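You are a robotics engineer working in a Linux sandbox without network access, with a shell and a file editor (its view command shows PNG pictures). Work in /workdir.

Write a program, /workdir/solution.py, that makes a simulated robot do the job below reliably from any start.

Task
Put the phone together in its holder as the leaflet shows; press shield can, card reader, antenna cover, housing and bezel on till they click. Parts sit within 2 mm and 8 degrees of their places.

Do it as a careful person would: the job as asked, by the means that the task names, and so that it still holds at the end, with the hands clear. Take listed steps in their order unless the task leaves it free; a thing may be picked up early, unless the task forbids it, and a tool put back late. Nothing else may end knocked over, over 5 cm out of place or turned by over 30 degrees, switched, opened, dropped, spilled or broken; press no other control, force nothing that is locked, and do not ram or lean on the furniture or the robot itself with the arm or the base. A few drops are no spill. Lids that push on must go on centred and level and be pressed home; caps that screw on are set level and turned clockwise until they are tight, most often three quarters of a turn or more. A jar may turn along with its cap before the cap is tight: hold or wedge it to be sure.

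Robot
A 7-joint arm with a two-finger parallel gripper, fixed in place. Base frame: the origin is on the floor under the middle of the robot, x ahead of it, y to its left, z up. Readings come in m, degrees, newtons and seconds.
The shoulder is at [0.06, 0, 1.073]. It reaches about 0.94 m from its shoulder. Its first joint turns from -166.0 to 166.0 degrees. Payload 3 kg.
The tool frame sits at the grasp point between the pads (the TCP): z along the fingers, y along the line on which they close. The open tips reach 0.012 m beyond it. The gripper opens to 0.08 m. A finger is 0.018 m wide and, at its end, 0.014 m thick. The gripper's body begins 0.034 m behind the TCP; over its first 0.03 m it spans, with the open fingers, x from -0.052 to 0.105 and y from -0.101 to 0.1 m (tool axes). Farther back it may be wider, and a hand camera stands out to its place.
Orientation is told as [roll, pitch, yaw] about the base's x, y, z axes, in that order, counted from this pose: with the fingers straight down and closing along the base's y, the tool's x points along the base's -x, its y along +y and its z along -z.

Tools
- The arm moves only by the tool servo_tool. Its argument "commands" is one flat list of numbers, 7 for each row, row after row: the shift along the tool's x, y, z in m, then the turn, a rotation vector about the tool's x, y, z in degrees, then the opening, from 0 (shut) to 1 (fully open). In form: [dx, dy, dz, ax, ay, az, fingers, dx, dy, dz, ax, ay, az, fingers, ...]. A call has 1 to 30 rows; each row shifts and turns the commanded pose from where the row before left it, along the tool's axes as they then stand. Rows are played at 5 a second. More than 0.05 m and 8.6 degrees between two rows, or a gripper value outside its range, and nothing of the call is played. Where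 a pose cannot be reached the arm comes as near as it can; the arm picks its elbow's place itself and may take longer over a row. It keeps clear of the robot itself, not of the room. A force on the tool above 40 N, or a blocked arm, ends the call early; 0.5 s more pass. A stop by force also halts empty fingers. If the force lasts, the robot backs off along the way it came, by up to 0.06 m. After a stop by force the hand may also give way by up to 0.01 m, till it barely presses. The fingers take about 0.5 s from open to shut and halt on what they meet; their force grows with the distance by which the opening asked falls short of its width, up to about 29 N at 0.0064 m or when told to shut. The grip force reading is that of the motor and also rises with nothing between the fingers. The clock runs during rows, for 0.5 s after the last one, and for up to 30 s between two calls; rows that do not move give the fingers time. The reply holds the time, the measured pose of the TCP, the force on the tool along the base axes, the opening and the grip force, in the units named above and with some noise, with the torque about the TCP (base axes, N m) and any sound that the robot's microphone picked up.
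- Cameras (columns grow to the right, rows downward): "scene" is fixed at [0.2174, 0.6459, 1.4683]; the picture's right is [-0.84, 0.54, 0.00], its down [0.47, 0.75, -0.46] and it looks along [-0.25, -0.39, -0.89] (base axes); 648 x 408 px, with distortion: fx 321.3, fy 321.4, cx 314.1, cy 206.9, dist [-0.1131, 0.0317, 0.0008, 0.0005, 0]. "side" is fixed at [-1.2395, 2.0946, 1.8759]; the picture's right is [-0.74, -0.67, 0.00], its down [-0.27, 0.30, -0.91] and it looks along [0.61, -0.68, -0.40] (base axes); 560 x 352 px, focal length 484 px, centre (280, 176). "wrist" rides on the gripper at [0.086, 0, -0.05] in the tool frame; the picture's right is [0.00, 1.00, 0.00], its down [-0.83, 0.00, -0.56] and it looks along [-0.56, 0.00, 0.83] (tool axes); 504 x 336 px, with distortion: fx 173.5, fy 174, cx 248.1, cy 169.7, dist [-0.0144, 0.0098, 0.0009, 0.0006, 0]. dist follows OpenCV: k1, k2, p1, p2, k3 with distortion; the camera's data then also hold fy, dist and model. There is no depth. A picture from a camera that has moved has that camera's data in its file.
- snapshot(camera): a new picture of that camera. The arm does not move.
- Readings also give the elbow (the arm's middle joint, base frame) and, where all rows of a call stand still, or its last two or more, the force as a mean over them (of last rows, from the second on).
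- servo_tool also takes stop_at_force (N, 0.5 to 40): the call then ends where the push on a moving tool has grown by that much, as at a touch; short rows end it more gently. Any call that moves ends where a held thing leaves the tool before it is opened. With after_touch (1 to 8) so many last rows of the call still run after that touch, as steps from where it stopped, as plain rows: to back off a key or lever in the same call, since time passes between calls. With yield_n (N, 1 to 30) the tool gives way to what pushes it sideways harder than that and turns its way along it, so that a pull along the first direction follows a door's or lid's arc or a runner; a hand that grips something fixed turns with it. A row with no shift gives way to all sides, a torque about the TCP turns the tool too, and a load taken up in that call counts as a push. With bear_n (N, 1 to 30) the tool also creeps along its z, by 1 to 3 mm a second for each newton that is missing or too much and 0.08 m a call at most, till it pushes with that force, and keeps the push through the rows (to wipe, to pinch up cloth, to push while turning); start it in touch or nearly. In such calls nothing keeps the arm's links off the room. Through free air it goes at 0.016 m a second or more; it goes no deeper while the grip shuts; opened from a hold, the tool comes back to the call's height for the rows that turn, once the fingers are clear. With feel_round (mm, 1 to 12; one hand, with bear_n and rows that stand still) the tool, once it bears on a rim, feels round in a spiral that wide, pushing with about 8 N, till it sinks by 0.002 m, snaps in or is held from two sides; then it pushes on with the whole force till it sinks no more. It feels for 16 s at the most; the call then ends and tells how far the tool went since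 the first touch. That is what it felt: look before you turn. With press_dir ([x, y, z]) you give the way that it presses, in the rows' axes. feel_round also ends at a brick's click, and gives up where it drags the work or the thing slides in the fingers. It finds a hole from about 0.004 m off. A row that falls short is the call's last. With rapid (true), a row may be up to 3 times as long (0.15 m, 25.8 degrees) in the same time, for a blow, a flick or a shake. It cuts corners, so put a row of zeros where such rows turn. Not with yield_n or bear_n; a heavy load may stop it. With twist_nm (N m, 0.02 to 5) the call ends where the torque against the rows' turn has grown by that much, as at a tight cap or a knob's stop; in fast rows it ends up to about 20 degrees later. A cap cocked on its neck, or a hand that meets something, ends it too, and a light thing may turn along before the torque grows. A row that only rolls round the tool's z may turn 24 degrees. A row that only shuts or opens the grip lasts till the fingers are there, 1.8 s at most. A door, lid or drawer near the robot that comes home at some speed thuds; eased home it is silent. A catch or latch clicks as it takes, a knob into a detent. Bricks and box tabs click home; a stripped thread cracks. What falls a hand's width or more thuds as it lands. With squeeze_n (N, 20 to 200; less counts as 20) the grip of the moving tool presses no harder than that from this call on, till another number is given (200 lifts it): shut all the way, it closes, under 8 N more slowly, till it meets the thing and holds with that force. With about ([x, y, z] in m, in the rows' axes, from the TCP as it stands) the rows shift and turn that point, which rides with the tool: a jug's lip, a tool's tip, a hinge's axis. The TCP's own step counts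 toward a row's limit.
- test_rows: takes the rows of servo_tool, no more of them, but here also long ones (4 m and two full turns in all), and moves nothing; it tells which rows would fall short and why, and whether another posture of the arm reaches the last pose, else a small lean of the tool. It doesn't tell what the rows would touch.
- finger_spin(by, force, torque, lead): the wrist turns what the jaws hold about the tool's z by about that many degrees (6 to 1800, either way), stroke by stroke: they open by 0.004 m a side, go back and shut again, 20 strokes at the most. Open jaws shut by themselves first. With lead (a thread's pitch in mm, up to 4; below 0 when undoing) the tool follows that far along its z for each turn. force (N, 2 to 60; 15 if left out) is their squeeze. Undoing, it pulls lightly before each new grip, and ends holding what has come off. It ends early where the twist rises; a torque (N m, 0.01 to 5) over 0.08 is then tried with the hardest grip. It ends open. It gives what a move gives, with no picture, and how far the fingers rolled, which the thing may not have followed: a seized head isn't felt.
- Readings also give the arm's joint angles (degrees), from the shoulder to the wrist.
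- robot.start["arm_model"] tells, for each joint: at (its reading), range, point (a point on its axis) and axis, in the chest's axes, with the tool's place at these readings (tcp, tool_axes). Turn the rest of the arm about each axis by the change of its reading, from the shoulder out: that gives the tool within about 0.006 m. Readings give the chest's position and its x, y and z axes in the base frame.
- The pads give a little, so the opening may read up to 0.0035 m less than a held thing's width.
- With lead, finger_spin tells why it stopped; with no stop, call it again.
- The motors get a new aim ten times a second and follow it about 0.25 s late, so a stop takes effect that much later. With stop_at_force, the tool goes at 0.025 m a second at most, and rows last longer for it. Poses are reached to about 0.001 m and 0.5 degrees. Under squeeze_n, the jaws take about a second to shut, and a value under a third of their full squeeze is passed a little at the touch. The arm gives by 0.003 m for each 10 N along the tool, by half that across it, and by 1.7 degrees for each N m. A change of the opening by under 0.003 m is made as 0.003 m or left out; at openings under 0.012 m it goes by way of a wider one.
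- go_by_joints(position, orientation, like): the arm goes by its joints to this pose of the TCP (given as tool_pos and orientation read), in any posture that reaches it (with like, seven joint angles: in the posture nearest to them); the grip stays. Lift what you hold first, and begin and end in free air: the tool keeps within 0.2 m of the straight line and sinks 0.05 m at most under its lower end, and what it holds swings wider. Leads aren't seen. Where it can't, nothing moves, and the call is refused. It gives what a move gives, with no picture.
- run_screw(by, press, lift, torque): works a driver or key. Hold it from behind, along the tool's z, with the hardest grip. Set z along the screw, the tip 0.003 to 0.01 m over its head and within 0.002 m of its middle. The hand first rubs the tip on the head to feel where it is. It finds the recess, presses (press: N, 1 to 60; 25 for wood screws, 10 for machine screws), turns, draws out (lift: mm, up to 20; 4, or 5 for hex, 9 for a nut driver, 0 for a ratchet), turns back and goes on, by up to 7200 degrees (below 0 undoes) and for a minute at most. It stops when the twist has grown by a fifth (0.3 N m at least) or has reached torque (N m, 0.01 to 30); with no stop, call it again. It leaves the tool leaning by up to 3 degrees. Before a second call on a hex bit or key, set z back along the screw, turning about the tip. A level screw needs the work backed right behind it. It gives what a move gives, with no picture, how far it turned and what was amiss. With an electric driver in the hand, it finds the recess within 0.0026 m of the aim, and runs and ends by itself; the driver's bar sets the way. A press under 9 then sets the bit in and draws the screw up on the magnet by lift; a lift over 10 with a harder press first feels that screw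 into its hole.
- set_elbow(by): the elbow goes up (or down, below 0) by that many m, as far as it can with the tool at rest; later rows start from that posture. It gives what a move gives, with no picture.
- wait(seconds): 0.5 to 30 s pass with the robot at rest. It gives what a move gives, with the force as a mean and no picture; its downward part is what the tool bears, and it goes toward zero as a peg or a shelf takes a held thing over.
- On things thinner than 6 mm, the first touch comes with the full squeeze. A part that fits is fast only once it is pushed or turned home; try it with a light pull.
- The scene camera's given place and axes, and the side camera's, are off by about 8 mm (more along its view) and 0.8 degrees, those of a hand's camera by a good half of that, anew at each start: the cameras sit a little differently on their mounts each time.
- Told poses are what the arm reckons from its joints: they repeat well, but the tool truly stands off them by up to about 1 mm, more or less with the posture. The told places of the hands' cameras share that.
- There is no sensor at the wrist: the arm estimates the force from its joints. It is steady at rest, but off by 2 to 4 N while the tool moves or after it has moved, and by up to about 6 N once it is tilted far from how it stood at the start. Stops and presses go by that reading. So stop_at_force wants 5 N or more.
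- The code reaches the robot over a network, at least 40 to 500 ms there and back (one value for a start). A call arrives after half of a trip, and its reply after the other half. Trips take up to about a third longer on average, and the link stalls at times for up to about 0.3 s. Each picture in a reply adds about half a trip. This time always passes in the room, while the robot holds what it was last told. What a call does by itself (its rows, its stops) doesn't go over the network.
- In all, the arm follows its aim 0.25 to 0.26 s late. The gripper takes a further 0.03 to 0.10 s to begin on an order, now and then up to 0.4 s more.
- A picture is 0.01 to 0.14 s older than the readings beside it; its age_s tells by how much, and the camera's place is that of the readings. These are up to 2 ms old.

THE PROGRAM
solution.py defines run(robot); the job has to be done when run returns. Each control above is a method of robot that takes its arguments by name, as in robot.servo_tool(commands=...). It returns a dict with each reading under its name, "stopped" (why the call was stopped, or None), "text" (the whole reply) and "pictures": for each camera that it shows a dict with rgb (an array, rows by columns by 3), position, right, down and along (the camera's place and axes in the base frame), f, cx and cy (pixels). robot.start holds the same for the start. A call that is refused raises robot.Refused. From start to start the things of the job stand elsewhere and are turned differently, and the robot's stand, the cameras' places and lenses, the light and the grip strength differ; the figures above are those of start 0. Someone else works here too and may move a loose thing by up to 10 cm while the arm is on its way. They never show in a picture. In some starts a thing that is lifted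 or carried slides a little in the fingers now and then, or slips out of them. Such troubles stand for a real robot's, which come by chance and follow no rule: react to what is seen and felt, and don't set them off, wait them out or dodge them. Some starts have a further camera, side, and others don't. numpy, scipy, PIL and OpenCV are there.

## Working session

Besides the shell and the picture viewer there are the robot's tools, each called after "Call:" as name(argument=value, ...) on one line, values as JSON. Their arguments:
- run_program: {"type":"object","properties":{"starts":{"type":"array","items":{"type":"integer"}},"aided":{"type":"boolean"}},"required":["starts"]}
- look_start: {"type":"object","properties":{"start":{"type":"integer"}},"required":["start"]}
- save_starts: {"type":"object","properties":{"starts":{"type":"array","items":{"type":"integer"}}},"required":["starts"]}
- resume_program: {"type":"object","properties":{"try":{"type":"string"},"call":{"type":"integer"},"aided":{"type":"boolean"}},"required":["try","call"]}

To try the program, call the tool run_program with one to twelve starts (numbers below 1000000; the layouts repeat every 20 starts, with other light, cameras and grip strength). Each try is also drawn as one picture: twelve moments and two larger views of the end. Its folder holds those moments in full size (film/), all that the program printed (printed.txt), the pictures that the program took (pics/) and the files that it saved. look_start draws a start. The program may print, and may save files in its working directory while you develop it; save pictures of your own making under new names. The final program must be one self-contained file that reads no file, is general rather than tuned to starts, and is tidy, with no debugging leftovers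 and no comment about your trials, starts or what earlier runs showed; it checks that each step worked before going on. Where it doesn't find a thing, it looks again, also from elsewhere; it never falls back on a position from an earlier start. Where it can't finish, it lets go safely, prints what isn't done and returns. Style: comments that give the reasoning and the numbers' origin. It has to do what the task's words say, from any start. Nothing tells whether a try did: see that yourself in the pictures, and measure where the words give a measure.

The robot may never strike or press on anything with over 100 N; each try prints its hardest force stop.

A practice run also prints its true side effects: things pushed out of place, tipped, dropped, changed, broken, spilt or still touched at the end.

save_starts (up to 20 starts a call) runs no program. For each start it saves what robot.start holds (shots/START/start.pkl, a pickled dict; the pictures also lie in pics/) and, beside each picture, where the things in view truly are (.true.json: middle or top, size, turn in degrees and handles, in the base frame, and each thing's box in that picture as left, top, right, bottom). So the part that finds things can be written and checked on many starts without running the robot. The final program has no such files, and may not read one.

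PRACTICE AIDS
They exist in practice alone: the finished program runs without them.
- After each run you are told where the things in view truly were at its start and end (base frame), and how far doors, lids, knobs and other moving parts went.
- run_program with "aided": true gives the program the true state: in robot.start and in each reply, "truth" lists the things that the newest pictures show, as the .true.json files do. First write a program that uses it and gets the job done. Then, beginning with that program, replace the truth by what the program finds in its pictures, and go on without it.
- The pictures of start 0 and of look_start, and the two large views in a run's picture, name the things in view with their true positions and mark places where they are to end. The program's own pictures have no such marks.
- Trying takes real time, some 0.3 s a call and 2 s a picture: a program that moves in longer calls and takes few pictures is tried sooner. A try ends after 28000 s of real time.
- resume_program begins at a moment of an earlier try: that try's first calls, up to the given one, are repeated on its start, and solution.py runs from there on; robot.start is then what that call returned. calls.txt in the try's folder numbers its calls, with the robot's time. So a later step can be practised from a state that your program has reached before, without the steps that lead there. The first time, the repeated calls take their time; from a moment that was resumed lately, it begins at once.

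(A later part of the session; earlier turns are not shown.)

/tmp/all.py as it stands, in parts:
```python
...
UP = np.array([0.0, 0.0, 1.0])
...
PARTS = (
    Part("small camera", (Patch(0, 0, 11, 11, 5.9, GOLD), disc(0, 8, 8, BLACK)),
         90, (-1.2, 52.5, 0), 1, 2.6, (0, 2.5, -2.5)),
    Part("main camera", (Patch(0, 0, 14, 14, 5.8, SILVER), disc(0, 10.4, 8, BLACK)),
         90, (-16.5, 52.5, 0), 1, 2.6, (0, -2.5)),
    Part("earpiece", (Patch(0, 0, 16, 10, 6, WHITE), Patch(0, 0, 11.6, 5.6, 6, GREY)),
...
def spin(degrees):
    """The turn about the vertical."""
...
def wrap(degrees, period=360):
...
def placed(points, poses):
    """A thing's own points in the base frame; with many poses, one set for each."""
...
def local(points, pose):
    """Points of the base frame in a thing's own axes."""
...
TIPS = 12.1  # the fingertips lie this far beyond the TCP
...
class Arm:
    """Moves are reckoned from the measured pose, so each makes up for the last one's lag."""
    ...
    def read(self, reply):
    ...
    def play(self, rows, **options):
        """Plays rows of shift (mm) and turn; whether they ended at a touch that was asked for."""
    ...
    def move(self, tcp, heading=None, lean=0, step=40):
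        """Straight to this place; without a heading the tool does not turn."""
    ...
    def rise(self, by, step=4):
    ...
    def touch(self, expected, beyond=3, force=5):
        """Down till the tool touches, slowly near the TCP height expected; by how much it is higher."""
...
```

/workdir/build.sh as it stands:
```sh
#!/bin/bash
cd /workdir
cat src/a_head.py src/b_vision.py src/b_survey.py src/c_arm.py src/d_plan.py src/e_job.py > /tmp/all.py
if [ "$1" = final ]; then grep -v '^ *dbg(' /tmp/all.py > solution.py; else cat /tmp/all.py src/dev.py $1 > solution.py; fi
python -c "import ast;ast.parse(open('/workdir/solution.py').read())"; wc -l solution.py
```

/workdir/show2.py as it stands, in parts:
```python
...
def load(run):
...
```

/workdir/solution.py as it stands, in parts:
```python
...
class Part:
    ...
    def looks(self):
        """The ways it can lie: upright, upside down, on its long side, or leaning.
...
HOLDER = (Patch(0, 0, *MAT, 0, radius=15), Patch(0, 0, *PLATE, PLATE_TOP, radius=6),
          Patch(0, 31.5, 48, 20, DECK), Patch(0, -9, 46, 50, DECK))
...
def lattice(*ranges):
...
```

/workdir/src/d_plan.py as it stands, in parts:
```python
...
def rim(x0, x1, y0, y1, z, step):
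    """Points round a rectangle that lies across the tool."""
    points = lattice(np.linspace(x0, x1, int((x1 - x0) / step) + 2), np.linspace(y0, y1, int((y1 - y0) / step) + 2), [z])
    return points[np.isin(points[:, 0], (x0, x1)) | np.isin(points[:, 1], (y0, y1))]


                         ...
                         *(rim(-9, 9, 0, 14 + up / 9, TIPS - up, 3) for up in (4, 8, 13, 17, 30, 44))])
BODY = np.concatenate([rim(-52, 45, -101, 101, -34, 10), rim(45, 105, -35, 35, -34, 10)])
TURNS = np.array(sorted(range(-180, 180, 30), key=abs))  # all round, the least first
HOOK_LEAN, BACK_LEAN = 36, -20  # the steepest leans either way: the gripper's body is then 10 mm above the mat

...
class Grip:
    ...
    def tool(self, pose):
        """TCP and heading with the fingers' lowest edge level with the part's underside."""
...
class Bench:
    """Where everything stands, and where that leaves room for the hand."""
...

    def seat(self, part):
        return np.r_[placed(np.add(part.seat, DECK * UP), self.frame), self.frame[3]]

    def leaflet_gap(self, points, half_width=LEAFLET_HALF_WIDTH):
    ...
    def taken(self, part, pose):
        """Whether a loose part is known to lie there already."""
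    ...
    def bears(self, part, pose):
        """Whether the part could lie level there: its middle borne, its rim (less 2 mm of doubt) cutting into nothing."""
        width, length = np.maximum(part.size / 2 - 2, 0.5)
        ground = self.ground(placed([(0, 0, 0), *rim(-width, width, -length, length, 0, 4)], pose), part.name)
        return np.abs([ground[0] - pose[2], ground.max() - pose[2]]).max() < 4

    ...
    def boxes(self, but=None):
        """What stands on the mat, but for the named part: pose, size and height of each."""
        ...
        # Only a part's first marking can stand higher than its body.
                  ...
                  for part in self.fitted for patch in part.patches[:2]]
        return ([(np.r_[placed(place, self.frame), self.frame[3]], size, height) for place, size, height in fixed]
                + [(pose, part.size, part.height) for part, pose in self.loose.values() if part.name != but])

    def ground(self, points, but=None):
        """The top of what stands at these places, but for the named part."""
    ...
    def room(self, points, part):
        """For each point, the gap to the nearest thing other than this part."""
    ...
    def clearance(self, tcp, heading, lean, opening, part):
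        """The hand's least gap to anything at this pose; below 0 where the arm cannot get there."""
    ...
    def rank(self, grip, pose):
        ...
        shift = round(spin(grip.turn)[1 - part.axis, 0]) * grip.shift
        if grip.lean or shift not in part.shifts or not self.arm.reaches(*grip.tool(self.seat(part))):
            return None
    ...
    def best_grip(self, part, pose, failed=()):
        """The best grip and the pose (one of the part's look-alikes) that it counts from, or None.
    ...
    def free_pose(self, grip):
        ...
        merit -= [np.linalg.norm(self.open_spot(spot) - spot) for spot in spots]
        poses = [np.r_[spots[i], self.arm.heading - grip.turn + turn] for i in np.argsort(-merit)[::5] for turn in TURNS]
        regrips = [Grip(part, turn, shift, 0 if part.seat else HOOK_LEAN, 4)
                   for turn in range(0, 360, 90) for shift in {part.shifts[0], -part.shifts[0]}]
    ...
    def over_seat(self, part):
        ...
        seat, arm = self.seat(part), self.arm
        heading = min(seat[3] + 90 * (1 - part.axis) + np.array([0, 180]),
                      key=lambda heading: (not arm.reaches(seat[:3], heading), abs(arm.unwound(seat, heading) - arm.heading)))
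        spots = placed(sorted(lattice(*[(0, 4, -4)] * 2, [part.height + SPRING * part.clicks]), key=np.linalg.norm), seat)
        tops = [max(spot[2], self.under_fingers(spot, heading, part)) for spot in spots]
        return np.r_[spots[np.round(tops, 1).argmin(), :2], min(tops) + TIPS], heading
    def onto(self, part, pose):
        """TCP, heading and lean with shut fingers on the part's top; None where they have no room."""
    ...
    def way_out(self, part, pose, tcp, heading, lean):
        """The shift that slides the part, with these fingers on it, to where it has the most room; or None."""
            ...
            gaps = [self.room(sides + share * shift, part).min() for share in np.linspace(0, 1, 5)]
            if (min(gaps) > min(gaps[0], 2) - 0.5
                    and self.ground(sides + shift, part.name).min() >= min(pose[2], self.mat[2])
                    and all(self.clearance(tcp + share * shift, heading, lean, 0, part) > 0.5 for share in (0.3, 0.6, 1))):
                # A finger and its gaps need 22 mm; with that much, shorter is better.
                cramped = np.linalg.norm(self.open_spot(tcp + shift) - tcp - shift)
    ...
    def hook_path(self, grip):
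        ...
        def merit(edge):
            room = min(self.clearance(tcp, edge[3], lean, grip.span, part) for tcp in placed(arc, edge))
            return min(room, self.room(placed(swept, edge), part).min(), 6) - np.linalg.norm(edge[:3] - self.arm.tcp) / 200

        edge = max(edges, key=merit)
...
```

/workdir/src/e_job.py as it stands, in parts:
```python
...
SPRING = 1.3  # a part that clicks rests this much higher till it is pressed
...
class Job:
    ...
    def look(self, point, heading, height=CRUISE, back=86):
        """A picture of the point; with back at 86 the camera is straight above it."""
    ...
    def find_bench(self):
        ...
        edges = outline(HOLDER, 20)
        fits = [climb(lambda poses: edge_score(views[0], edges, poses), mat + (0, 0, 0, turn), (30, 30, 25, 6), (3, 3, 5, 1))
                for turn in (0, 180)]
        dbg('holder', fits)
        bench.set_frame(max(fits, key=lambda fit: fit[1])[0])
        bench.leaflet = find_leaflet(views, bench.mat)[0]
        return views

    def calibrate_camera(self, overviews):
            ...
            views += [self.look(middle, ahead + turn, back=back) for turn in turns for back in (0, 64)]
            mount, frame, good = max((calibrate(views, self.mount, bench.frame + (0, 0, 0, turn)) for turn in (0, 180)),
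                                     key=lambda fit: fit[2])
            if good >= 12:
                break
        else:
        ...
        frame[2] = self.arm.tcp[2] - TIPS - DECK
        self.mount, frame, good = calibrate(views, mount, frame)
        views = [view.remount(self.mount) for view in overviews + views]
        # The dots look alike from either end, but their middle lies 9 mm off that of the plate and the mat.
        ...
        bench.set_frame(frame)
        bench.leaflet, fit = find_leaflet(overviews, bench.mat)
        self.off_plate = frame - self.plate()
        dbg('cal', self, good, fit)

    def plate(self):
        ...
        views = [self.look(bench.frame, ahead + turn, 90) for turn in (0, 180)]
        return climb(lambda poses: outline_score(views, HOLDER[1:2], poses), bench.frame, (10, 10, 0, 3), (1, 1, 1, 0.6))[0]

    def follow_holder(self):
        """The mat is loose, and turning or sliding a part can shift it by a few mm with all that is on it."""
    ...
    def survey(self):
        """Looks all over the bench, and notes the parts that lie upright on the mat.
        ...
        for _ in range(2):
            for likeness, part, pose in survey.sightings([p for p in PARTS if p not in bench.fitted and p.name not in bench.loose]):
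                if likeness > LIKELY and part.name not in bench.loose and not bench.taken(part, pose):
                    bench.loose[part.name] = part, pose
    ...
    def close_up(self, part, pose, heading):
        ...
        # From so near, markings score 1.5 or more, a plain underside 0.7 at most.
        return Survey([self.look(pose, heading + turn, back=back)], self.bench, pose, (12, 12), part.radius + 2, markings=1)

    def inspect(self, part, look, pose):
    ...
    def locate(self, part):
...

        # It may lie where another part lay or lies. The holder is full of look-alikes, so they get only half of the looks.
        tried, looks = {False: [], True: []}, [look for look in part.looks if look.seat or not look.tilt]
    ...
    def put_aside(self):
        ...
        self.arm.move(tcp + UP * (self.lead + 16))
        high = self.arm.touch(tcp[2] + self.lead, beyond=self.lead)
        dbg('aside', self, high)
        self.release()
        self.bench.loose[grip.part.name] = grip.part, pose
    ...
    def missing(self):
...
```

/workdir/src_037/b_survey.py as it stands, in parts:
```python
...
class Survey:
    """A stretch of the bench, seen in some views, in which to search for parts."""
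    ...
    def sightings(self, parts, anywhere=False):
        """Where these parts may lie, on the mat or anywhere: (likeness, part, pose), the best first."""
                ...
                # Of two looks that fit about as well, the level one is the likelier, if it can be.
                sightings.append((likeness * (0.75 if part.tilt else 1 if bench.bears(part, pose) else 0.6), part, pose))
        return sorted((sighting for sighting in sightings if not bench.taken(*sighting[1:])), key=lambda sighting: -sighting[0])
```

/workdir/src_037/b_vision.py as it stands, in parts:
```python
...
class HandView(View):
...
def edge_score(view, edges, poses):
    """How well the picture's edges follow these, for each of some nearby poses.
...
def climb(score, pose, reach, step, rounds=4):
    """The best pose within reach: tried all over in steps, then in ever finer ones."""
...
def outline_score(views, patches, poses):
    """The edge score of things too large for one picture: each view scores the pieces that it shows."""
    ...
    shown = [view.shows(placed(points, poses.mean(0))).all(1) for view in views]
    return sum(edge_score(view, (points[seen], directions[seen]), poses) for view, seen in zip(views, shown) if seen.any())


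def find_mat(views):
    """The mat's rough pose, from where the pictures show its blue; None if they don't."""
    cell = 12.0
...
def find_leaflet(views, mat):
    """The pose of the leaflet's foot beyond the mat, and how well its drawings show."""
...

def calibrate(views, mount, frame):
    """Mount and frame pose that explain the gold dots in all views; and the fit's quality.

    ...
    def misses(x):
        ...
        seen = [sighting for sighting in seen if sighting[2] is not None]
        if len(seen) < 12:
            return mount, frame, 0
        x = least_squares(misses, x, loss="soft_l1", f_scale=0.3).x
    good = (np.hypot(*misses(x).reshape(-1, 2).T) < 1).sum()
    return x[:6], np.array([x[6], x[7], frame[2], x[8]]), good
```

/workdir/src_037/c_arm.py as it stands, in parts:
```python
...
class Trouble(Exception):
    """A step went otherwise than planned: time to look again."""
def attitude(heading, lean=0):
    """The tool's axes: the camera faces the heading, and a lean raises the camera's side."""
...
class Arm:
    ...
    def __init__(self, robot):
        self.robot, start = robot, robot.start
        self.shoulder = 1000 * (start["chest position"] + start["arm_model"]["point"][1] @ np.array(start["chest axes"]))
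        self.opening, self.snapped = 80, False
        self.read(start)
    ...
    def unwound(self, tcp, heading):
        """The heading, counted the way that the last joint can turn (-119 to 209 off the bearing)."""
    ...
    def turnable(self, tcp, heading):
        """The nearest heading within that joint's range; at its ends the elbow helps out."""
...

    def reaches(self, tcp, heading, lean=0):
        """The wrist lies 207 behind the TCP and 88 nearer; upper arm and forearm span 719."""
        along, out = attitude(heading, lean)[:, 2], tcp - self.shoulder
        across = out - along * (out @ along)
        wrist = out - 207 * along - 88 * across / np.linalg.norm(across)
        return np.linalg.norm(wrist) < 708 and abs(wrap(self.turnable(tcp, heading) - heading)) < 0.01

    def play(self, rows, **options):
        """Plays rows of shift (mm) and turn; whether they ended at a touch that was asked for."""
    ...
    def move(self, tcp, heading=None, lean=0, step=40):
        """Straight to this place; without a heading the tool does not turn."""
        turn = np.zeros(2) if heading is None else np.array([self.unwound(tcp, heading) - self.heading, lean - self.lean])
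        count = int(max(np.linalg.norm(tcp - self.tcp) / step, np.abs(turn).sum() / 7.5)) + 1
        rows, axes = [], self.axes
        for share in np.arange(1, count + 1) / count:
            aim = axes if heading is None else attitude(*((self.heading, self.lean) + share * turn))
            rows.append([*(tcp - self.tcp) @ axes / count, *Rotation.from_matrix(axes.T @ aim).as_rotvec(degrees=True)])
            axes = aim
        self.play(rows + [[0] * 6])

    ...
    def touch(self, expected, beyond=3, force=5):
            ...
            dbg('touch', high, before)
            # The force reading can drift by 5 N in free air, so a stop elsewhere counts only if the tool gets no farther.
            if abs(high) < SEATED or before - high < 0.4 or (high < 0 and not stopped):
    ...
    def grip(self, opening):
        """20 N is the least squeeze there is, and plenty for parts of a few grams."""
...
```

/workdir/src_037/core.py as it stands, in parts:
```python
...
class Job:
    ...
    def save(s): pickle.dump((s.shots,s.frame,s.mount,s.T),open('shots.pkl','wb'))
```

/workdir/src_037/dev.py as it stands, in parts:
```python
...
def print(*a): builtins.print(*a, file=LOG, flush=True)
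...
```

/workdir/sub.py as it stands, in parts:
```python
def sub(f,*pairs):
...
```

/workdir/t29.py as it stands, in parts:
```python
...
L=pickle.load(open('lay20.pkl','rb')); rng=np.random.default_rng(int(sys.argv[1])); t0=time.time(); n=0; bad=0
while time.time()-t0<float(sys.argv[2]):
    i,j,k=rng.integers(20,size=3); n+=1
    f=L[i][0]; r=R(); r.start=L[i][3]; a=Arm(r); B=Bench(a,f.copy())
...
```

View /workdir/v/a.png

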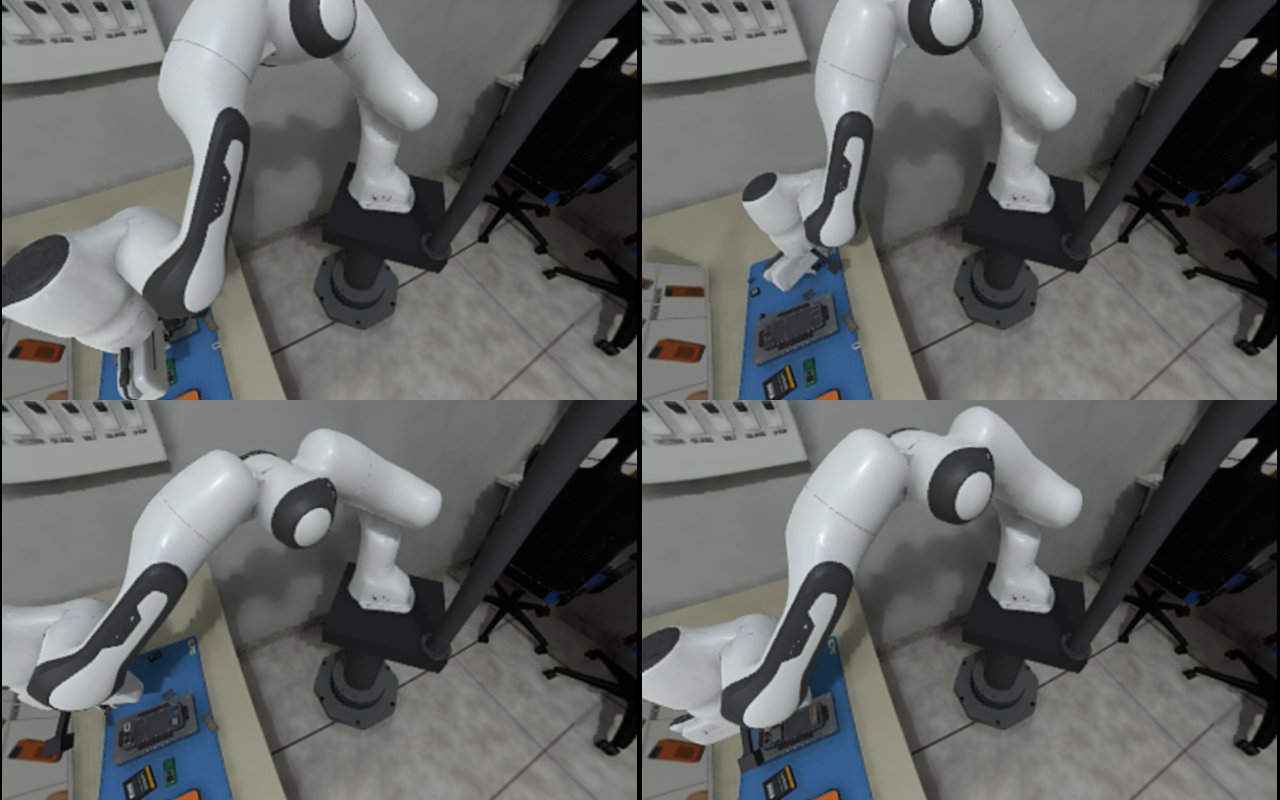

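```bash
cd /workdir && ls shots/2/pics shots/3/pics shots/10/pics shots/19/pics && python - <<'E'
from PIL import Image
import glob
ims=[Image.open(f).convert('RGB') for n in (2,3,10,19) for f in sorted(glob.glob(f'shots/{n}/pics/*scene.png'))]
w,h=640,400
o=Image.new('RGB',(2*w,2*h))
for k,im in enumerate(ims[:4]): o.paste(im.resize((w,h)),((k%2)*w,(k//2)*h))
o.save('v/a.png'); print(o.size)
E
```

```text
shots/10/pics:
000_scene.json
000_scene.png
000_scene.true.json
000_side.json
000_side.png
000_side.true.json
000_wrist.json
000_wrist.png
000_wrist.true.json

shots/19/pics:
000_scene.json
000_scene.png
000_scene.true.json
000_side.json
000_side.png
000_side.true.json
000_wrist.json
000_wrist.png
000_wrist.true.json

shots/2/pics:
000_scene.json
000_scene.png
000_scene.true.json
000_side.json
000_side.png
000_side.true.json
000_wrist.json
000_wrist.png
000_wrist.true.json

shots/3/pics:
000_scene.json
000_scene.png
000_scene.true.json
000_side.json
000_side.png
000_side.true.json
000_wrist.json
000_wrist.png
000_wrist.true.json
(1280, 800)
```

View /workdir/v/a.png

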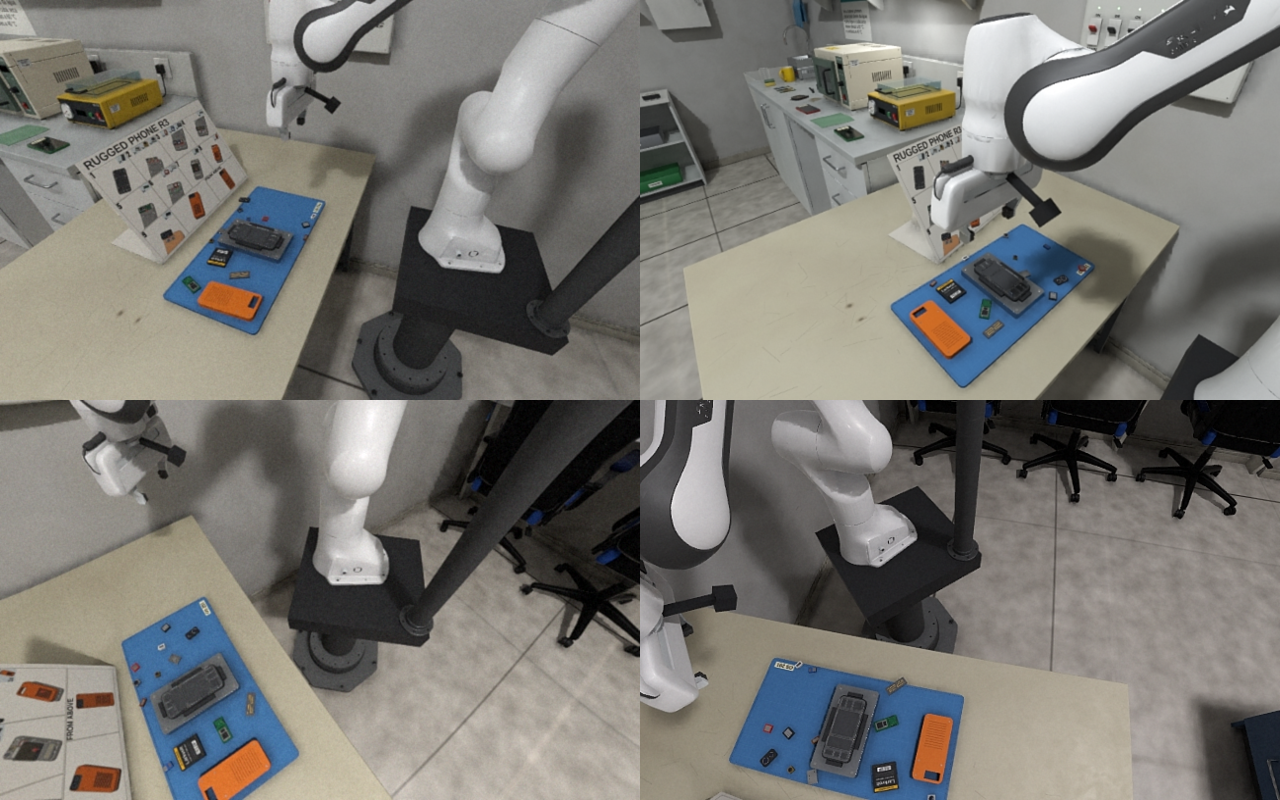

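```bash
cd /workdir && cat > x8.py <<'E'
def _run(robot):
    A=Arm(robot); A.opening=0
    def push(way,dist,step=1.5):
        return A.play([[*(np.array(way)*step)@A.axes,0,0,0]]*int(dist/step),stop_at_force=6)
    A.move(np.array([450,450,1000.]),0); A.move(np.array([450,450,780.]),0)
    A.touch(752,beyond=8); top=A.tcp[2]-TIPS; print('top',top)
    A.rise(20); A.move(np.array([320,450,790.]),0); A.move(np.array([320,450,top-2]),0,step=10)
    push((1,0,0),100); A.move(A.tcp-(6,0,0)); push((1,0,0),12,.5); edge=A.tcp[0]+9; print('edge',edge,A.tcp)
    A.move(A.tcp-(20,0,0))
    for h in (0,15,30,50,70,90,120,150,165,180):
        A.move(np.r_[A.tcp[:2],810]); A.move(np.array([edge-135,450,810]),h); out=[]
        for depth in (33,37,41,47,55,65,80,100):
            A.move(np.r_[A.tcp[0],450,top-depth],h,step=8)
            hit=push((1,0,0),edge-A.tcp[0],2); A.move(A.tcp-(6,0,0)); hit=push((1,0,0),14,.5)
            out.append('%.1f:%.1f'%(top-A.tcp[2],edge-A.tcp[0]))
            A.move(np.r_[edge-125 if (depth<45 or h>100) else A.tcp[0]-30,A.tcp[1:]])
        print(h,*out)
    A.move(np.r_[A.tcp[:2],850])
E
./build.sh x8.py
```

```text
1616 solution.py
```

Call:
run_program(starts=[3])

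```text
start 3: the program ran to its end; ended at 1240 s after 460 calls; force stops 1, the hardest at 42 N; side effects: none; picture: runs/039_start3/film.png
truly, at the start (base frame, m): main camera middle [0.646, -0.065, 0.751], turned 127.0 degrees; small camera middle [0.571, -0.016, 0.751], turned -141.0 degrees; earpiece middle [0.654, 0.083, 0.75], turned -90.0 degrees; loudspeaker middle [0.432, 0.019, 0.75], turned -58.0 degrees; charging port middle [0.542, -0.113, 0.749], turned 88.0 degrees; haptic motor middle [0.64, 0.197, 0.75], turned 14.0 degrees; main board middle [0.509, 0.157, 0.75], turned -54.0 degrees; pouch battery middle [0.595, 0.181, 0.751], turned -90.0 degrees; shield can middle [0.519, 0.013, 0.749], turned 70.0 degrees; card reader middle [0.434, -0.111, 0.749], turned 43.0 degrees; antenna cover middle [0.463, 0.181, 0.749], turned -90.0 degrees; back housing middle [0.535, 0.265, 0.754], turned -90.0 degrees; camera bezel middle [0.447, -0.036, 0.75], turned 77.0 degrees; phone frame middle [0.535, 0.08, 0.774], turned -90.0 degrees; work tray middle [0.535, 0.08, 0.756], turned -90.0 degrees; phone leaflet middle [0.818, -0.045, 0.873], turned -80.0 degrees
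truly, at the end (base frame, m): earpiece middle [0.654, 0.083, 0.75], turned -90.0 degrees; loudspeaker middle [0.432, 0.019, 0.75], turned -58.0 degrees; charging port middle [0.542, -0.113, 0.749], turned 88.0 degrees; haptic motor middle [0.64, 0.197, 0.75], turned 14.0 degrees; main board middle [0.509, 0.157, 0.75], turned -54.0 degrees; pouch battery middle [0.595, 0.181, 0.751], turned -90.0 degrees; shield can middle [0.519, 0.013, 0.749], turned 70.0 degrees; card reader middle [0.434, -0.111, 0.749], turned 43.0 degrees; antenna cover middle [0.463, 0.181, 0.749], turned -90.0 degrees; back housing middle [0.535, 0.265, 0.754], turned -90.0 degrees; camera bezel middle [0.447, -0.036, 0.75], turned 77.0 degrees
END 282 s real 1239.4 s sim 461 calls
```

```bash
cd /workdir && cut -c1-220 runs/039_start3/log.txt
```

```text
top 740.4
   STOP ['stopped in row 2: the force on the tool passed its limit at 42 N (the readings are from after the stop); the commanded pose is now the measured one'] [50.7, 31.9, 7.6, 130.1, -12.8, 18.6, 69.4] [0.0, 0.0, -0.1]
edge 323.90000000000003 [314.9 451.2 752.5]
0 32.9:14.3 37.1:20.9 41.7:22.2 47.9:55.6 55.5:55.8 65.2:55.9 80.3:55.6 99.9:55.9
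15 33.6:20.6 37.1:42.6 41.0:43.6 47.8:58.4 55.1:57.9 65.1:58.0 80.4:57.8 100.5:58.1
30 33.4:25.3 36.5:62.9 40.9:65.0 47.7:66.8 55.2:68.7 64.9:68.9 80.2:68.9 100.3:70.7
50 33.1:29.8 37.7:85.9 40.9:87.2 46.9:89.9 55.5:90.6 65.3:91.5 80.1:91.0 100.0:90.7
70 33.0:30.6 37.3:97.6 40.9:100.5 47.4:102.5 54.7:103.1 65.0:103.0 80.3:102.8 100.5:101.8
90 32.9:28.8 36.5:99.4 41.0:102.1 47.6:104.2 55.0:104.2 64.7:104.3 80.5:103.6 100.6:101.8
120 33.9:30.7 36.1:92.3 41.3:94.7 47.6:98.5 54.7:99.1 64.6:98.3 80.2:99.1 100.0:97.3
150 32.9:25.2 37.1:63.1 40.7:64.6 47.5:68.3 55.2:95.9 64.6:101.4 80.2:103.5 100.7:96.0
165 32.1:20.3 36.6:42.7 41.5:45.1 47.4:45.5 55.2:102.5 64.1:109.0 80.5:112.6 101.1:102.9
180 32.3:14.4 36.6:20.7 40.8:21.5 47.5:23.0 54.7:102.5 64.3:108.8 80.0:112.9 100.3:103.6
```

```bash
cd /workdir && cp -r src src_038 && python - <<'E'
from sub import sub
sub('d_plan.py',("""BODY = np.concatenate([rim(-52, 45, -101, 101, -34, 10), rim(45, 105, -35, 35, -34, 10)])
""","""# The rest of the hand, measured by touch at the table's edge: its block, the plug behind, the camera, the wrist.
BODY = np.concatenate([rim(-21, 21, -101, 101, -34, 10), rim(-52, -21, -21, 21, -42, 10),
                       rim(70, 110, -16, 16, -47, 10), rim(-55, 55, -55, 55, -260, 110)])
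"""))
E
sed -i 's/while time.time()-t0<float(sys.argv\[2\]):/while n<int(sys.argv[2]):/; s/i,j,k=rng.integers(20,size=3); n+=1/i,j,k=rng.integers(20,size=3); i=[5,6,7,11,13,9,4][i%7]; n+=1/' t29.py
(OMP_NUM_THREADS=1 timeout 550 python t29.py 1 70 > /tmp/a1.txt 2>&1 &) ; OMP_NUM_THREADS=1 timeout 550 python t29.py 2 70 > /tmp/a2.txt 2>&1; sleep 15; cat /tmp/a1.txt /tmp/a2.txt | cut -c1-330
```

```text
70 0
70 0
```

```bash
cd /workdir && cat > t31.py <<'E'
import time,pickle,sys
def dbg(*a): pass
exec(''.join(open(f'src/{f}.py').read() for f in('a_head','b_vision','b_survey','c_arm','d_plan')))
np.set_printoptions(suppress=True,linewidth=200,precision=1)
class R: pass
L=pickle.load(open('lay20.pkl','rb')); rng=np.random.default_rng(int(sys.argv[1])); t0=time.time(); n=0; bad=0; cnt=Counter()
while n<int(sys.argv[2]):
    i,j=rng.integers(20,size=2); k=rng.choice([0,1,2,3,4,5,8,9,12]); p=PARTS[k]
    f=L[i][0]; r=R(); r.start=L[i][3]; a=Arm(r); B=Bench(a,f.copy())
    ab=lambda q:np.r_[placed(q[:3],f),q[3]+f[3]]
    B.leaflet=ab(L[j][1]); B.fitted=list(PARTS[:k])
    q=ab(np.array([rng.uniform(-205,210),rng.uniform(85,120),0,rng.uniform(0,360)]))
    w,l=p.size/2
    if B.leaflet_gap(q[:3])<34 or B.room(placed(rim(-w,w,-l,l,2,3),q),p).min()<4: continue
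    n+=1; B.loose={p.name:(p,q)}; g=B.best_grip(p,q)
    if g is None:
        way=B.onto(p,q); sh=way and B.way_out(p,q,*way); bad+=sh is None
        print(i,j,f'{p.name} NONE at {local(q[:3],f)[:2]} d{np.hypot(*(q[:2]-a.shoulder[:2])):.0f} leaf {B.leaflet_gap(q[:3]):.0f} way {way is not None} slide {sh}',flush=True)
    else: cnt[g[0].lean,abs(wrap(g[0].turn,90))]+=1
print(n,bad,sorted(cnt.items()),time.time()-t0)
E
(OMP_NUM_THREADS=1 timeout 550 python t31.py 1 400 > /tmp/a1.txt 2>&1 &) ; OMP_NUM_THREADS=1 timeout 550 python t31.py 2 400 > /tmp/a2.txt 2>&1; sleep 15; cat /tmp/a1.txt /tmp/a2.txt | cut -c1-430
```

```text
400 0 [((-20, 0.0), 14), ((-20, 15.0), 2), ((-12, 0.0), 59), ((-12, 15.0), 1), ((0, 0.0), 292), ((0, 15.0), 10), ((0, 30.0), 3), ((12, 0.0), 2), ((24, 0.0), 3), ((24, 15.0), 1), ((30, 0.0), 8), ((30, 15.0), 1), ((36, 0.0), 2), ((36, 15.0), 2)] 48.612513065338135
400 0 [((-20, 0.0), 14), ((-20, 15.0), 1), ((-12, 0.0), 53), ((-12, 15.0), 2), ((0, 0.0), 300), ((0, 15.0), 5), ((0, 30.0), 2), ((12, 0.0), 2), ((12, 15.0), 1), ((24, 0.0), 3), ((24, 15.0), 5), ((30, 0.0), 2), ((36, 0.0), 7), ((36, 15.0), 3)] 47.777031898498535
```

```bash
cd /workdir && cat > x9.py <<'E'
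def _run(robot):
    A=Arm(robot); A.opening=0
    A.move(np.array([450,450,1000.]),0)
    for h in (-60,120):
      way=spin(42)[:,0]; A.move(np.r_[(A.shoulder+way*740)[:2],820],h+42)
      for d in (780,790,795,799,802,805,808):
        p=np.r_[(A.shoulder+way*d)[:2],815]
        try:
            A.move(p); e0=A.tcp-p; p[2]=790; A.move(p,h+42); e1=A.tcp-p; A.move(p-UP*4,step=2.5); e2=A.tcp-p+UP*4
            j=robot.last['joint angles']
            hi=A.touch(775,beyond=3); e3=A.tcp-p
            print(h,d,e0@spin(42),e1@spin(42),e2@spin(42),'lean %.1f roll %.1f'%(A.lean,np.degrees(A.axes[2,1])),'touch',round(hi,1),(e3@spin(42))[:2],round(A.push,1),j)
            A.rise(40,10)
        except Trouble as t: print(h,d,'TROUBLE',t,(A.tcp-p)@spin(42))
E
./build.sh x9.py
```

```text
1614 solution.py
```

Call:
run_program(starts=[3])

```text
start 3: the program ran to its end; ended at 126 s after 63 calls; force stops 0; side effects: none; picture: runs/040_start3/film.png
truly, at the start (base frame, m): main camera middle [0.646, -0.065, 0.751], turned 127.0 degrees; small camera middle [0.571, -0.016, 0.751], turned -141.0 degrees; earpiece middle [0.654, 0.083, 0.75], turned -90.0 degrees; loudspeaker middle [0.432, 0.019, 0.75], turned -58.0 degrees; charging port middle [0.542, -0.113, 0.749], turned 88.0 degrees; haptic motor middle [0.64, 0.197, 0.75], turned 14.0 degrees; main board middle [0.509, 0.157, 0.75], turned -54.0 degrees; pouch battery middle [0.595, 0.181, 0.751], turned -90.0 degrees; shield can middle [0.519, 0.013, 0.749], turned 70.0 degrees; card reader middle [0.434, -0.111, 0.749], turned 43.0 degrees; antenna cover middle [0.463, 0.181, 0.749], turned -90.0 degrees; back housing middle [0.535, 0.265, 0.754], turned -90.0 degrees; camera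 bezel middle [0.447, -0.036, 0.75], turned 77.0 degrees; phone frame middle [0.535, 0.08, 0.774], turned -90.0 degrees; work tray middle [0.535, 0.08, 0.756], turned -90.0 degrees; phone leaflet middle [0.818, -0.045, 0.873], turned -80.0 degrees
truly, at the end (base frame, m): main board middle [0.509, 0.157, 0.75], turned -54.0 degrees; pouch battery middle [0.595, 0.181, 0.751], turned -90.0 degrees; antenna cover middle [0.463, 0.181, 0.749], turned -90.0 degrees; back housing middle [0.535, 0.265, 0.754], turned -90.0 degrees; work tray middle [0.745, 0.345, 0.428], turned -90.0 degrees
END 30 s real 126.3 s sim 64 calls
```

```bash
cd /workdir && cut -c1-260 runs/040_start3/log.txt
```

```text
-60 780 [ 0.3 -0.1  0.5] [ 0.4 -0.1 -0.3] [0.5 0.  0.5] lean -0.4 roll 0.0 touch -2.9 [0.  0.4] 2.0 [39.1, 66.0, 5.2, 56.0, -6.1, 57.9, 62.0]
-60 790 [-0.   0.2 -0.4] [ 0.1 -0.1  0.1] [-0.  -0.2  0.1] lean 0.1 roll -0.0 touch -3.2 [0.3 0.1] 0.2 [39.4, 70.1, 5.2, 48.4, -5.4, 61.7, 61.8]
-60 795 [ 0.  -0.3 -0.1] [-0.4 -0.   0.1] [ 0.2 -0.1  0.5] lean 0.1 roll -0.0 touch -3.3 [0.2 0.4] 2.4 [39.7, 72.6, 5.0, 43.7, -5.1, 63.8, 61.6]
-60 799 [-0.2 -0.1  0. ] [ 0.2 -0.5  0.4] [-0.1  0.7 -0.1] lean 0.1 roll -0.0 touch -2.7 [-0.7  0.5] -0.3 [40.1, 75.1, 4.8, 39.1, -4.9, 66.0, 61.4]
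-60 802 [-0.4 -0.4 -0.3] [-0.2 -0.1 -0.5] [ 0.9 -0.2  1.1] lean 0.1 roll 0.1 touch -2.9 [-0.7  0.3] 0.2 [40.6, 79.9, 4.5, 30.2, -4.6, 70.0, 61.0]
   STOP ['out of reach, approached as far as the arm can: row 2 (row 2: the arm is stretched; short by 0.004 m and 0.0 degrees)'] [41.6, 80.4, 1.2, 29.0, -1.5, 70.5, 60.1] [0.0, -0.2, -17.8]
-60 805 TROUBLE the arm fell short [-1.3 -0.2 -2. ]
   STOP ['out of reach, approached as far as the arm can: row 1 (row 1: the arm is stretched; short by 0.025 m and 0.0 degrees)'] [41.8, 80.3, 0.9, 25.3, -1.1, 74.4, 60.0] [-0.1, -0.2, -17.8]
-60 808 TROUBLE the arm fell short [-2.2 -0.1 24.8]
120 780 [-0.1 -0.2 -0.6] [0.2 0.9 0.4] [ 0.1 -0.3  0.1] lean 0.1 roll 0.0 touch -3.2 [ 0.  -0.1] 0.7 [29.1, 68.7, 23.7, 55.2, -25.6, 60.4, -110.9]
120 790 [ 0.1 -0.3  0. ] [-0.4  0.   0.1] [-0.3  0.2  0.6] lean -0.3 roll -0.2 touch -3.7 [-0.2  0.5] 0.3 [30.6, 72.2, 23.5, 48.2, -24.7, 63.4, -111.9]
120 795 [-0.  -0.2 -0.9] [ 0.  -0.1 -0.2] [0.2 0.  0.8] lean 0.2 roll 0.0 touch -2.4 [ 0.5 -0.5] -0.7 [32.1, 74.5, 23.0, 43.3, -24.6, 65.5, -113.0]
120 799 [-0.1  0.   0.1] [-0.   0.2 -0.9] [0.3 0.1 0.5] lean 0.0 roll 0.2 touch -3.2 [0.  0.3] 0.8 [33.6, 77.7, 22.6, 36.9, -23.9, 68.4, -113.8]
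120 802 [-0.5 -0.3 -0.4] [0.3 0.6 0. ] [-0.  -0.2  0.2] lean 0.0 roll 0.0 touch -2.4 [-0.8 -0. ] 0.4 [35.0, 80.6, 22.1, 31.1, -23.1, 70.7, -115.0]
   STOP ['out of reach, approached as far as the arm can: row 2 (row 2: the arm is stretched; short by 0.004 m and 0.0 degrees)'] [40.7, 79.0, 3.8, 31.5, -4.0, 69.3, -119.5] [-0.2, 0.1, 162.3]
120 805 TROUBLE the arm fell short [-1.8 -1.2 -1.4]
   STOP ['out of reach, approached as far as the arm can: row 1 (row 1: the arm is stretched; short by 0.026 m and 0.0 degrees)'] [41.1, 80.2, 3.6, 25.5, -3.7, 74.1, -119.6] [-0.2, 0.1, 162.3]
120 808 TROUBLE the arm fell short [-1.6  0.4 25.2]
```

View /workdir/runs/040_start3/film.png

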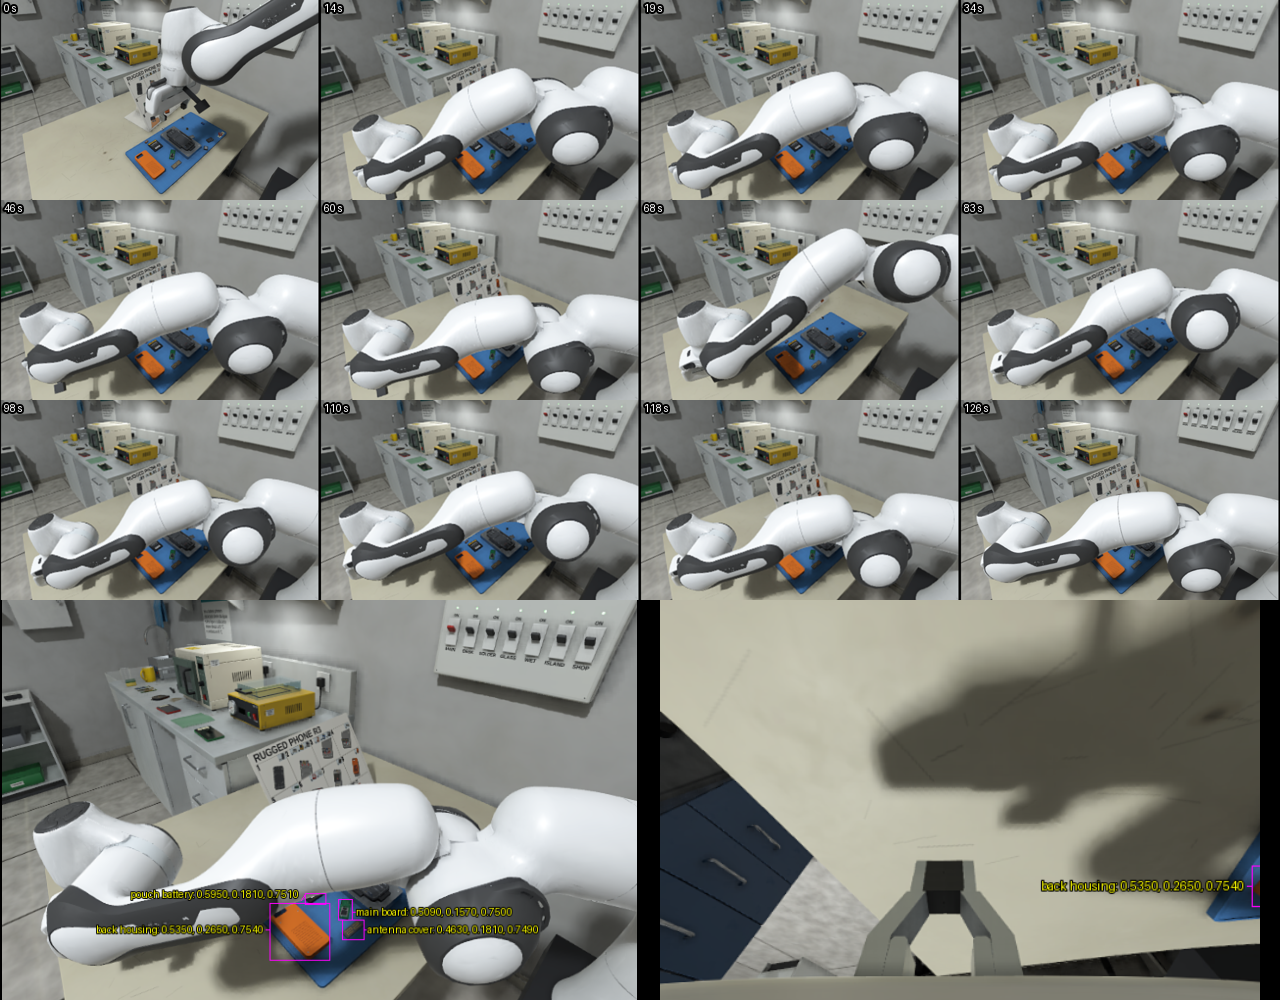

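```bash
cd /workdir && grep -h " cal " runs/0[23]*/log.txt | sed 's/.* leaf //' | awk '{print $1}' | sort -n | head -8 | tr '\n' ' '; echo; grep -h " cal " runs/0[23]*/log.txt | wc -l; grep -h " cal " runs/03*/log.txt | awk '{print $5}' | sort -n | uniq -c | head -4
python - <<'E'
from sub import sub
sub('c_arm.py',
('''    def reaches(self, tcp, heading, lean=0):
        """The wrist lies 207 behind the TCP and 88 nearer; upper arm and forearm span 719."""
''','''    def reaches(self, tcp, heading, lean=0, spare=11):
        """The wrist lies 207 behind the TCP and 88 nearer; upper arm and forearm span 719, less what is kept spare."""
'''),
("np.linalg.norm(wrist) < 708 and","np.linalg.norm(wrist) < 719 - spare and"),
('''        self.shoulder = 1000 * (start["chest position"] + start["arm_model"]["point"][1] @ np.array(start["chest axes"]))
''','''        in_chest = start["arm_model"]["point"][1]
        self.shoulder = 1000 * (start["chest position"] + in_chest @ np.array(start["chest axes"]))
'''),
('''        turn = np.zeros(2) if heading is None else np.array([self.unwound(tcp, heading) - self.heading, lean - self.lean])
        count = int(max(np.linalg.norm(tcp - self.tcp) / step, np.abs(turn).sum() / 7.5)) + 1
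        rows, axes = [], self.axes
        for share in np.arange(1, count + 1) / count:
            aim = axes if heading is None else attitude(*((self.heading, self.lean) + share * turn))
            rows.append([*(tcp - self.tcp) @ axes / count, *Rotation.from_matrix(axes.T @ aim).as_rotvec(degrees=True)])
            axes = aim
''','''        now, shift = np.array([self.heading, self.lean]), tcp - self.tcp
        turn = np.zeros(2) if heading is None else (self.unwound(tcp, heading), lean) - now
        count = int(max(np.linalg.norm(shift) / step, np.abs(turn).sum() / 7.5)) + 1  # a row may turn by 8.6
        rows, axes = [], self.axes
        for share in np.arange(1, count + 1) / count:
            aim = axes if heading is None else attitude(*(now + share * turn))
            rows.append([*shift @ axes / count, *Rotation.from_matrix(axes.T @ aim).as_rotvec(degrees=True)])
            axes = aim
'''),
("# The force reading can drift by 5 N in free air, so a stop elsewhere counts only if the tool gets no farther.",
 "# The force reading drifts by up to 5 N, so a stop elsewhere counts only if the tool gets no farther."))
sub('d_plan.py',
('''    points = lattice(np.linspace(x0, x1, int((x1 - x0) / step) + 2), np.linspace(y0, y1, int((y1 - y0) / step) + 2), [z])
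''','''    points = lattice(*(np.linspace(low, high, int((high - low) / step) + 2) for low, high in ((x0, x1), (y0, y1))), [z])
'''),
("# the steepest leans either way: the gripper's body is then 10 mm above the mat","# the steepest leans either way, which leave the hand 15 mm above the mat"),
('''        return ([(np.r_''','''        return ([(np.r_'''),
('''        ground = self.ground(placed([(0, 0, 0), *rim(-width, width, -length, length, 0, 4)], pose), part.name)''','''        ground = self.ground(placed([(0, 0, 0), *rim(-width, width, -length, length, 0, 4)], pose), part.name)'''),
('''"""Whether the part could lie level there: its middle borne, its rim (less 2 mm of doubt) cutting into nothing."""''',
 '''"""Whether the part could lie level there: its middle borne, its rim (less 2 mm of doubt) in the clear."""'''),
("not self.arm.reaches(*grip.tool(self.seat(part))):","not self.arm.reaches(*grip.tool(self.seat(part)), spare=2):"),
('''        poses = [np.r_[spots[i], self.arm.heading - grip.turn + turn] for i in np.argsort(-merit)[::5] for turn in TURNS]
''','''        yaw = self.arm.heading - grip.turn
        poses = [np.r_[spots[i], yaw + turn] for i in np.argsort(-merit)[::5] for turn in TURNS]
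'''),
('''        heading = min(seat[3] + 90 * (1 - part.axis) + np.array([0, 180]),
                      key=lambda heading: (not arm.reaches(seat[:3], heading), abs(arm.unwound(seat, heading) - arm.heading)))
        spots = placed(sorted(lattice(*[(0, 4, -4)] * 2, [part.height + SPRING * part.clicks]), key=np.linalg.norm), seat)
''','''        headings = [seat[3] + 90 * (1 - part.axis) + turn for turn in (0, 180)]
        heading = min(filter(lambda heading: arm.turns_to(seat, heading), headings),
                      key=lambda heading: abs(arm.unwound(seat, heading) - arm.heading))
        spots = lattice(*[(0, 4, -4)] * 2, [part.height + SPRING * part.clicks])
        spots = placed(sorted(spots, key=np.linalg.norm), seat)
'''),
('''            if (min(gaps) > min(gaps[0], 2) - 0.5
                    and self.ground(sides + shift, part.name).min() >= min(pose[2], self.mat[2])
                    and all(self.clearance(tcp + share * shift, heading, lean, 0, part) > 0.5 for share in (0.3, 0.6, 1))):
''','''            hand_gaps = (self.clearance(tcp + share * shift, heading, lean, 0, part) for share in (0.3, 0.6, 1))
            if (min(gaps) > min(gaps[0], 2) - 0.5 and min(hand_gaps) > 0.5
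                    and self.ground(sides + shift, part.name).min() >= min(pose[2], self.mat[2])):
'''),
('''            return min(room, self.room(placed(swept, edge), part).min(), 6) - np.linalg.norm(edge[:3] - self.arm.tcp) / 200
''','''            distance = np.linalg.norm(edge[:3] - self.arm.tcp)
            return min(room, self.room(placed(swept, edge), part).min(), 6) - distance / 200
'''),
('''    def seat(self, part):''','''    def spot_leaflet(self, views):
        """Where less than a third of its drawings shows, the leaflet is still taken to stand as near as it can."""
        pose, fit = find_leaflet(views, self.mat)
        if fit > 1 / 3:
            self.leaflet = pose
        dbg('leaf', fit)

    def seat(self, part):'''))
sub('c_arm.py',
('''    def reaches(self,''','''    def turns_to(self, tcp, heading):
        return abs(wrap(self.turnable(tcp, heading) - heading)) < 0.01

    def reaches(self,'''),
("and abs(wrap(self.turnable(tcp, heading) - heading)) < 0.01\n\n    def play","and self.turns_to(tcp, heading)\n\n    def play"))
sub('b_vision.py',
('''"""The mat's rough pose, from where the pictures show its blue; None if they don't."""''','''"""The mat's rough pose, from where the pictures show its blue, and how well it shows there."""'''),
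('''    return sum(edge_score(view, (points[seen], directions[seen]), poses) for view, seen in zip(views, shown) if seen.any())
''','''    return sum(edge_score(view, (points[seen], directions[seen]), poses)
               for view, seen in zip(views, shown) if seen.any())
'''),
('''"""Mount and frame pose that explain the gold dots in all views; and the fit's quality.''','''"""Mount and frame pose that explain the gold dots in all views, and how many dots they hit to a pixel.'''),
('''    good = (np.hypot(*misses(x).reshape(-1, 2).T) < 1).sum()
    return x[:6], np.array([x[6], x[7], frame[2], x[8]]), good
''','''    hits = (np.hypot(*misses(x).reshape(-1, 2).T) < 1).sum()
    return x[:6], np.array([x[6], x[7], frame[2], x[8]]), hits
'''),
("if len(seen) < 12:","if len(seen) < ENOUGH_DOTS:"),
('''def calibrate(views''','''ENOUGH_DOTS = 12  # sightings of two numbers each, for nine unknowns


def calibrate(views'''))
sub('b_survey.py',
('''                sightings.append((likeness * (0.75 if part.tilt else 1 if bench.bears(part, pose) else 0.6), part, pose))
        return sorted((sighting for sighting in sightings if not bench.taken(*sighting[1:])), key=lambda sighting: -sighting[0])
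''','''                odds = 0.75 if part.tilt else 1 if bench.bears(part, pose) else 0.6
                if not bench.taken(part, pose):
                    sightings.append((likeness * odds, part, pose))
        return sorted(sightings, key=lambda sighting: -sighting[0])
'''))
sub('e_job.py',
('''        fits = [climb(lambda poses: edge_score(views[0], edges, poses), mat + (0, 0, 0, turn), (30, 30, 25, 6), (3, 3, 5, 1))
                for turn in (0, 180)]
''','''        fits = [climb(lambda poses: edge_score(views[0], edges, poses), mat + (0, 0, 0, turn),
                      reach=(30, 30, 25, 6), step=(3, 3, 5, 1)) for turn in (0, 180)]
'''),
("        bench.leaflet = find_leaflet(views, bench.mat)[0]\n","        bench.spot_leaflet(views)\n"),
("mount, frame, good = max((","mount, frame, hits = max(("),
("            if good >= 12:\n","            if hits >= ENOUGH_DOTS:\n"),
('''        self.mount, frame, good = calibrate(views, mount, frame)
''','''        self.mount, frame, hits = calibrate(views, mount, frame)
        if hits < ENOUGH_DOTS:
            raise Trouble("the frame is not at the height where it shows")
'''),
("        bench.leaflet, fit = find_leaflet(overviews, bench.mat)\n","        bench.spot_leaflet(overviews)\n"),
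("dbg('cal', self, good, fit)","dbg('cal', self, hits, 0)"),
('''        return climb(lambda poses: outline_score(views, HOLDER[1:2], poses), bench.frame, (10, 10, 0, 3), (1, 1, 1, 0.6))[0]
''','''        return climb(lambda poses: outline_score(views, HOLDER[1:2], poses), bench.frame,
                     reach=(10, 10, 0, 3), step=(1, 1, 1, 0.6))[0]
'''),
('''            for likeness, part, pose in survey.sightings([p for p in PARTS if p not in bench.fitted and p.name not in bench.loose]):
''','''            unseen = [part for part in self.missing() if part.name not in bench.loose]
            for likeness, part, pose in survey.sightings(unseen):
'''),
('''        return Survey([self.look(pose, heading + turn, back=back)], self.bench, pose, (12, 12), part.radius + 2, markings=1)
''','''        view = self.look(pose, heading + turn, back=back)
        return Survey([view], self.bench, pose, (12, 12), part.radius + 2, markings=1)
'''),
("# It may lie where another part lay or lies. The holder is full of look-alikes, so they get only half of the looks.",
 "# It may lie where another part lay or lies. The holder, full of look-alikes, gets only half of the looks."),
('''        high = self.arm.touch(tcp[2] + self.lead, beyond=self.lead)
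        dbg('aside', self, high)
''','''        self.arm.touch(tcp[2] + self.lead, beyond=self.lead)
        dbg('aside', self, self.arm.tcp[2] - tcp[2] - self.lead)
'''))
E
./build.sh final; awk 'length>120 {print FNR": "length": "$0}' solution.py | cut -c1-150; grep -n "^$" solution.py | awk -F: 'p+1==$1{c++; if(c>=2) print "3 blank at",$1} p+1!=$1{c=0} {p=$1}'; tail -3 solution.py | cat -A | tail -3
```

```text
0.58 0.6 0.62 0.63 0.63 0.64 0.64 0.64 
103
      1 12
      7 20
     11 22
      7 23
1515 solution.py
1421: 122:             pose, likeness = self.close_up(part, seat, heading + turn).judge(part, seat + (0, 0, SPRING * part.clicks, 0))
$
def run(robot):$
    Job(robot).run()$
```

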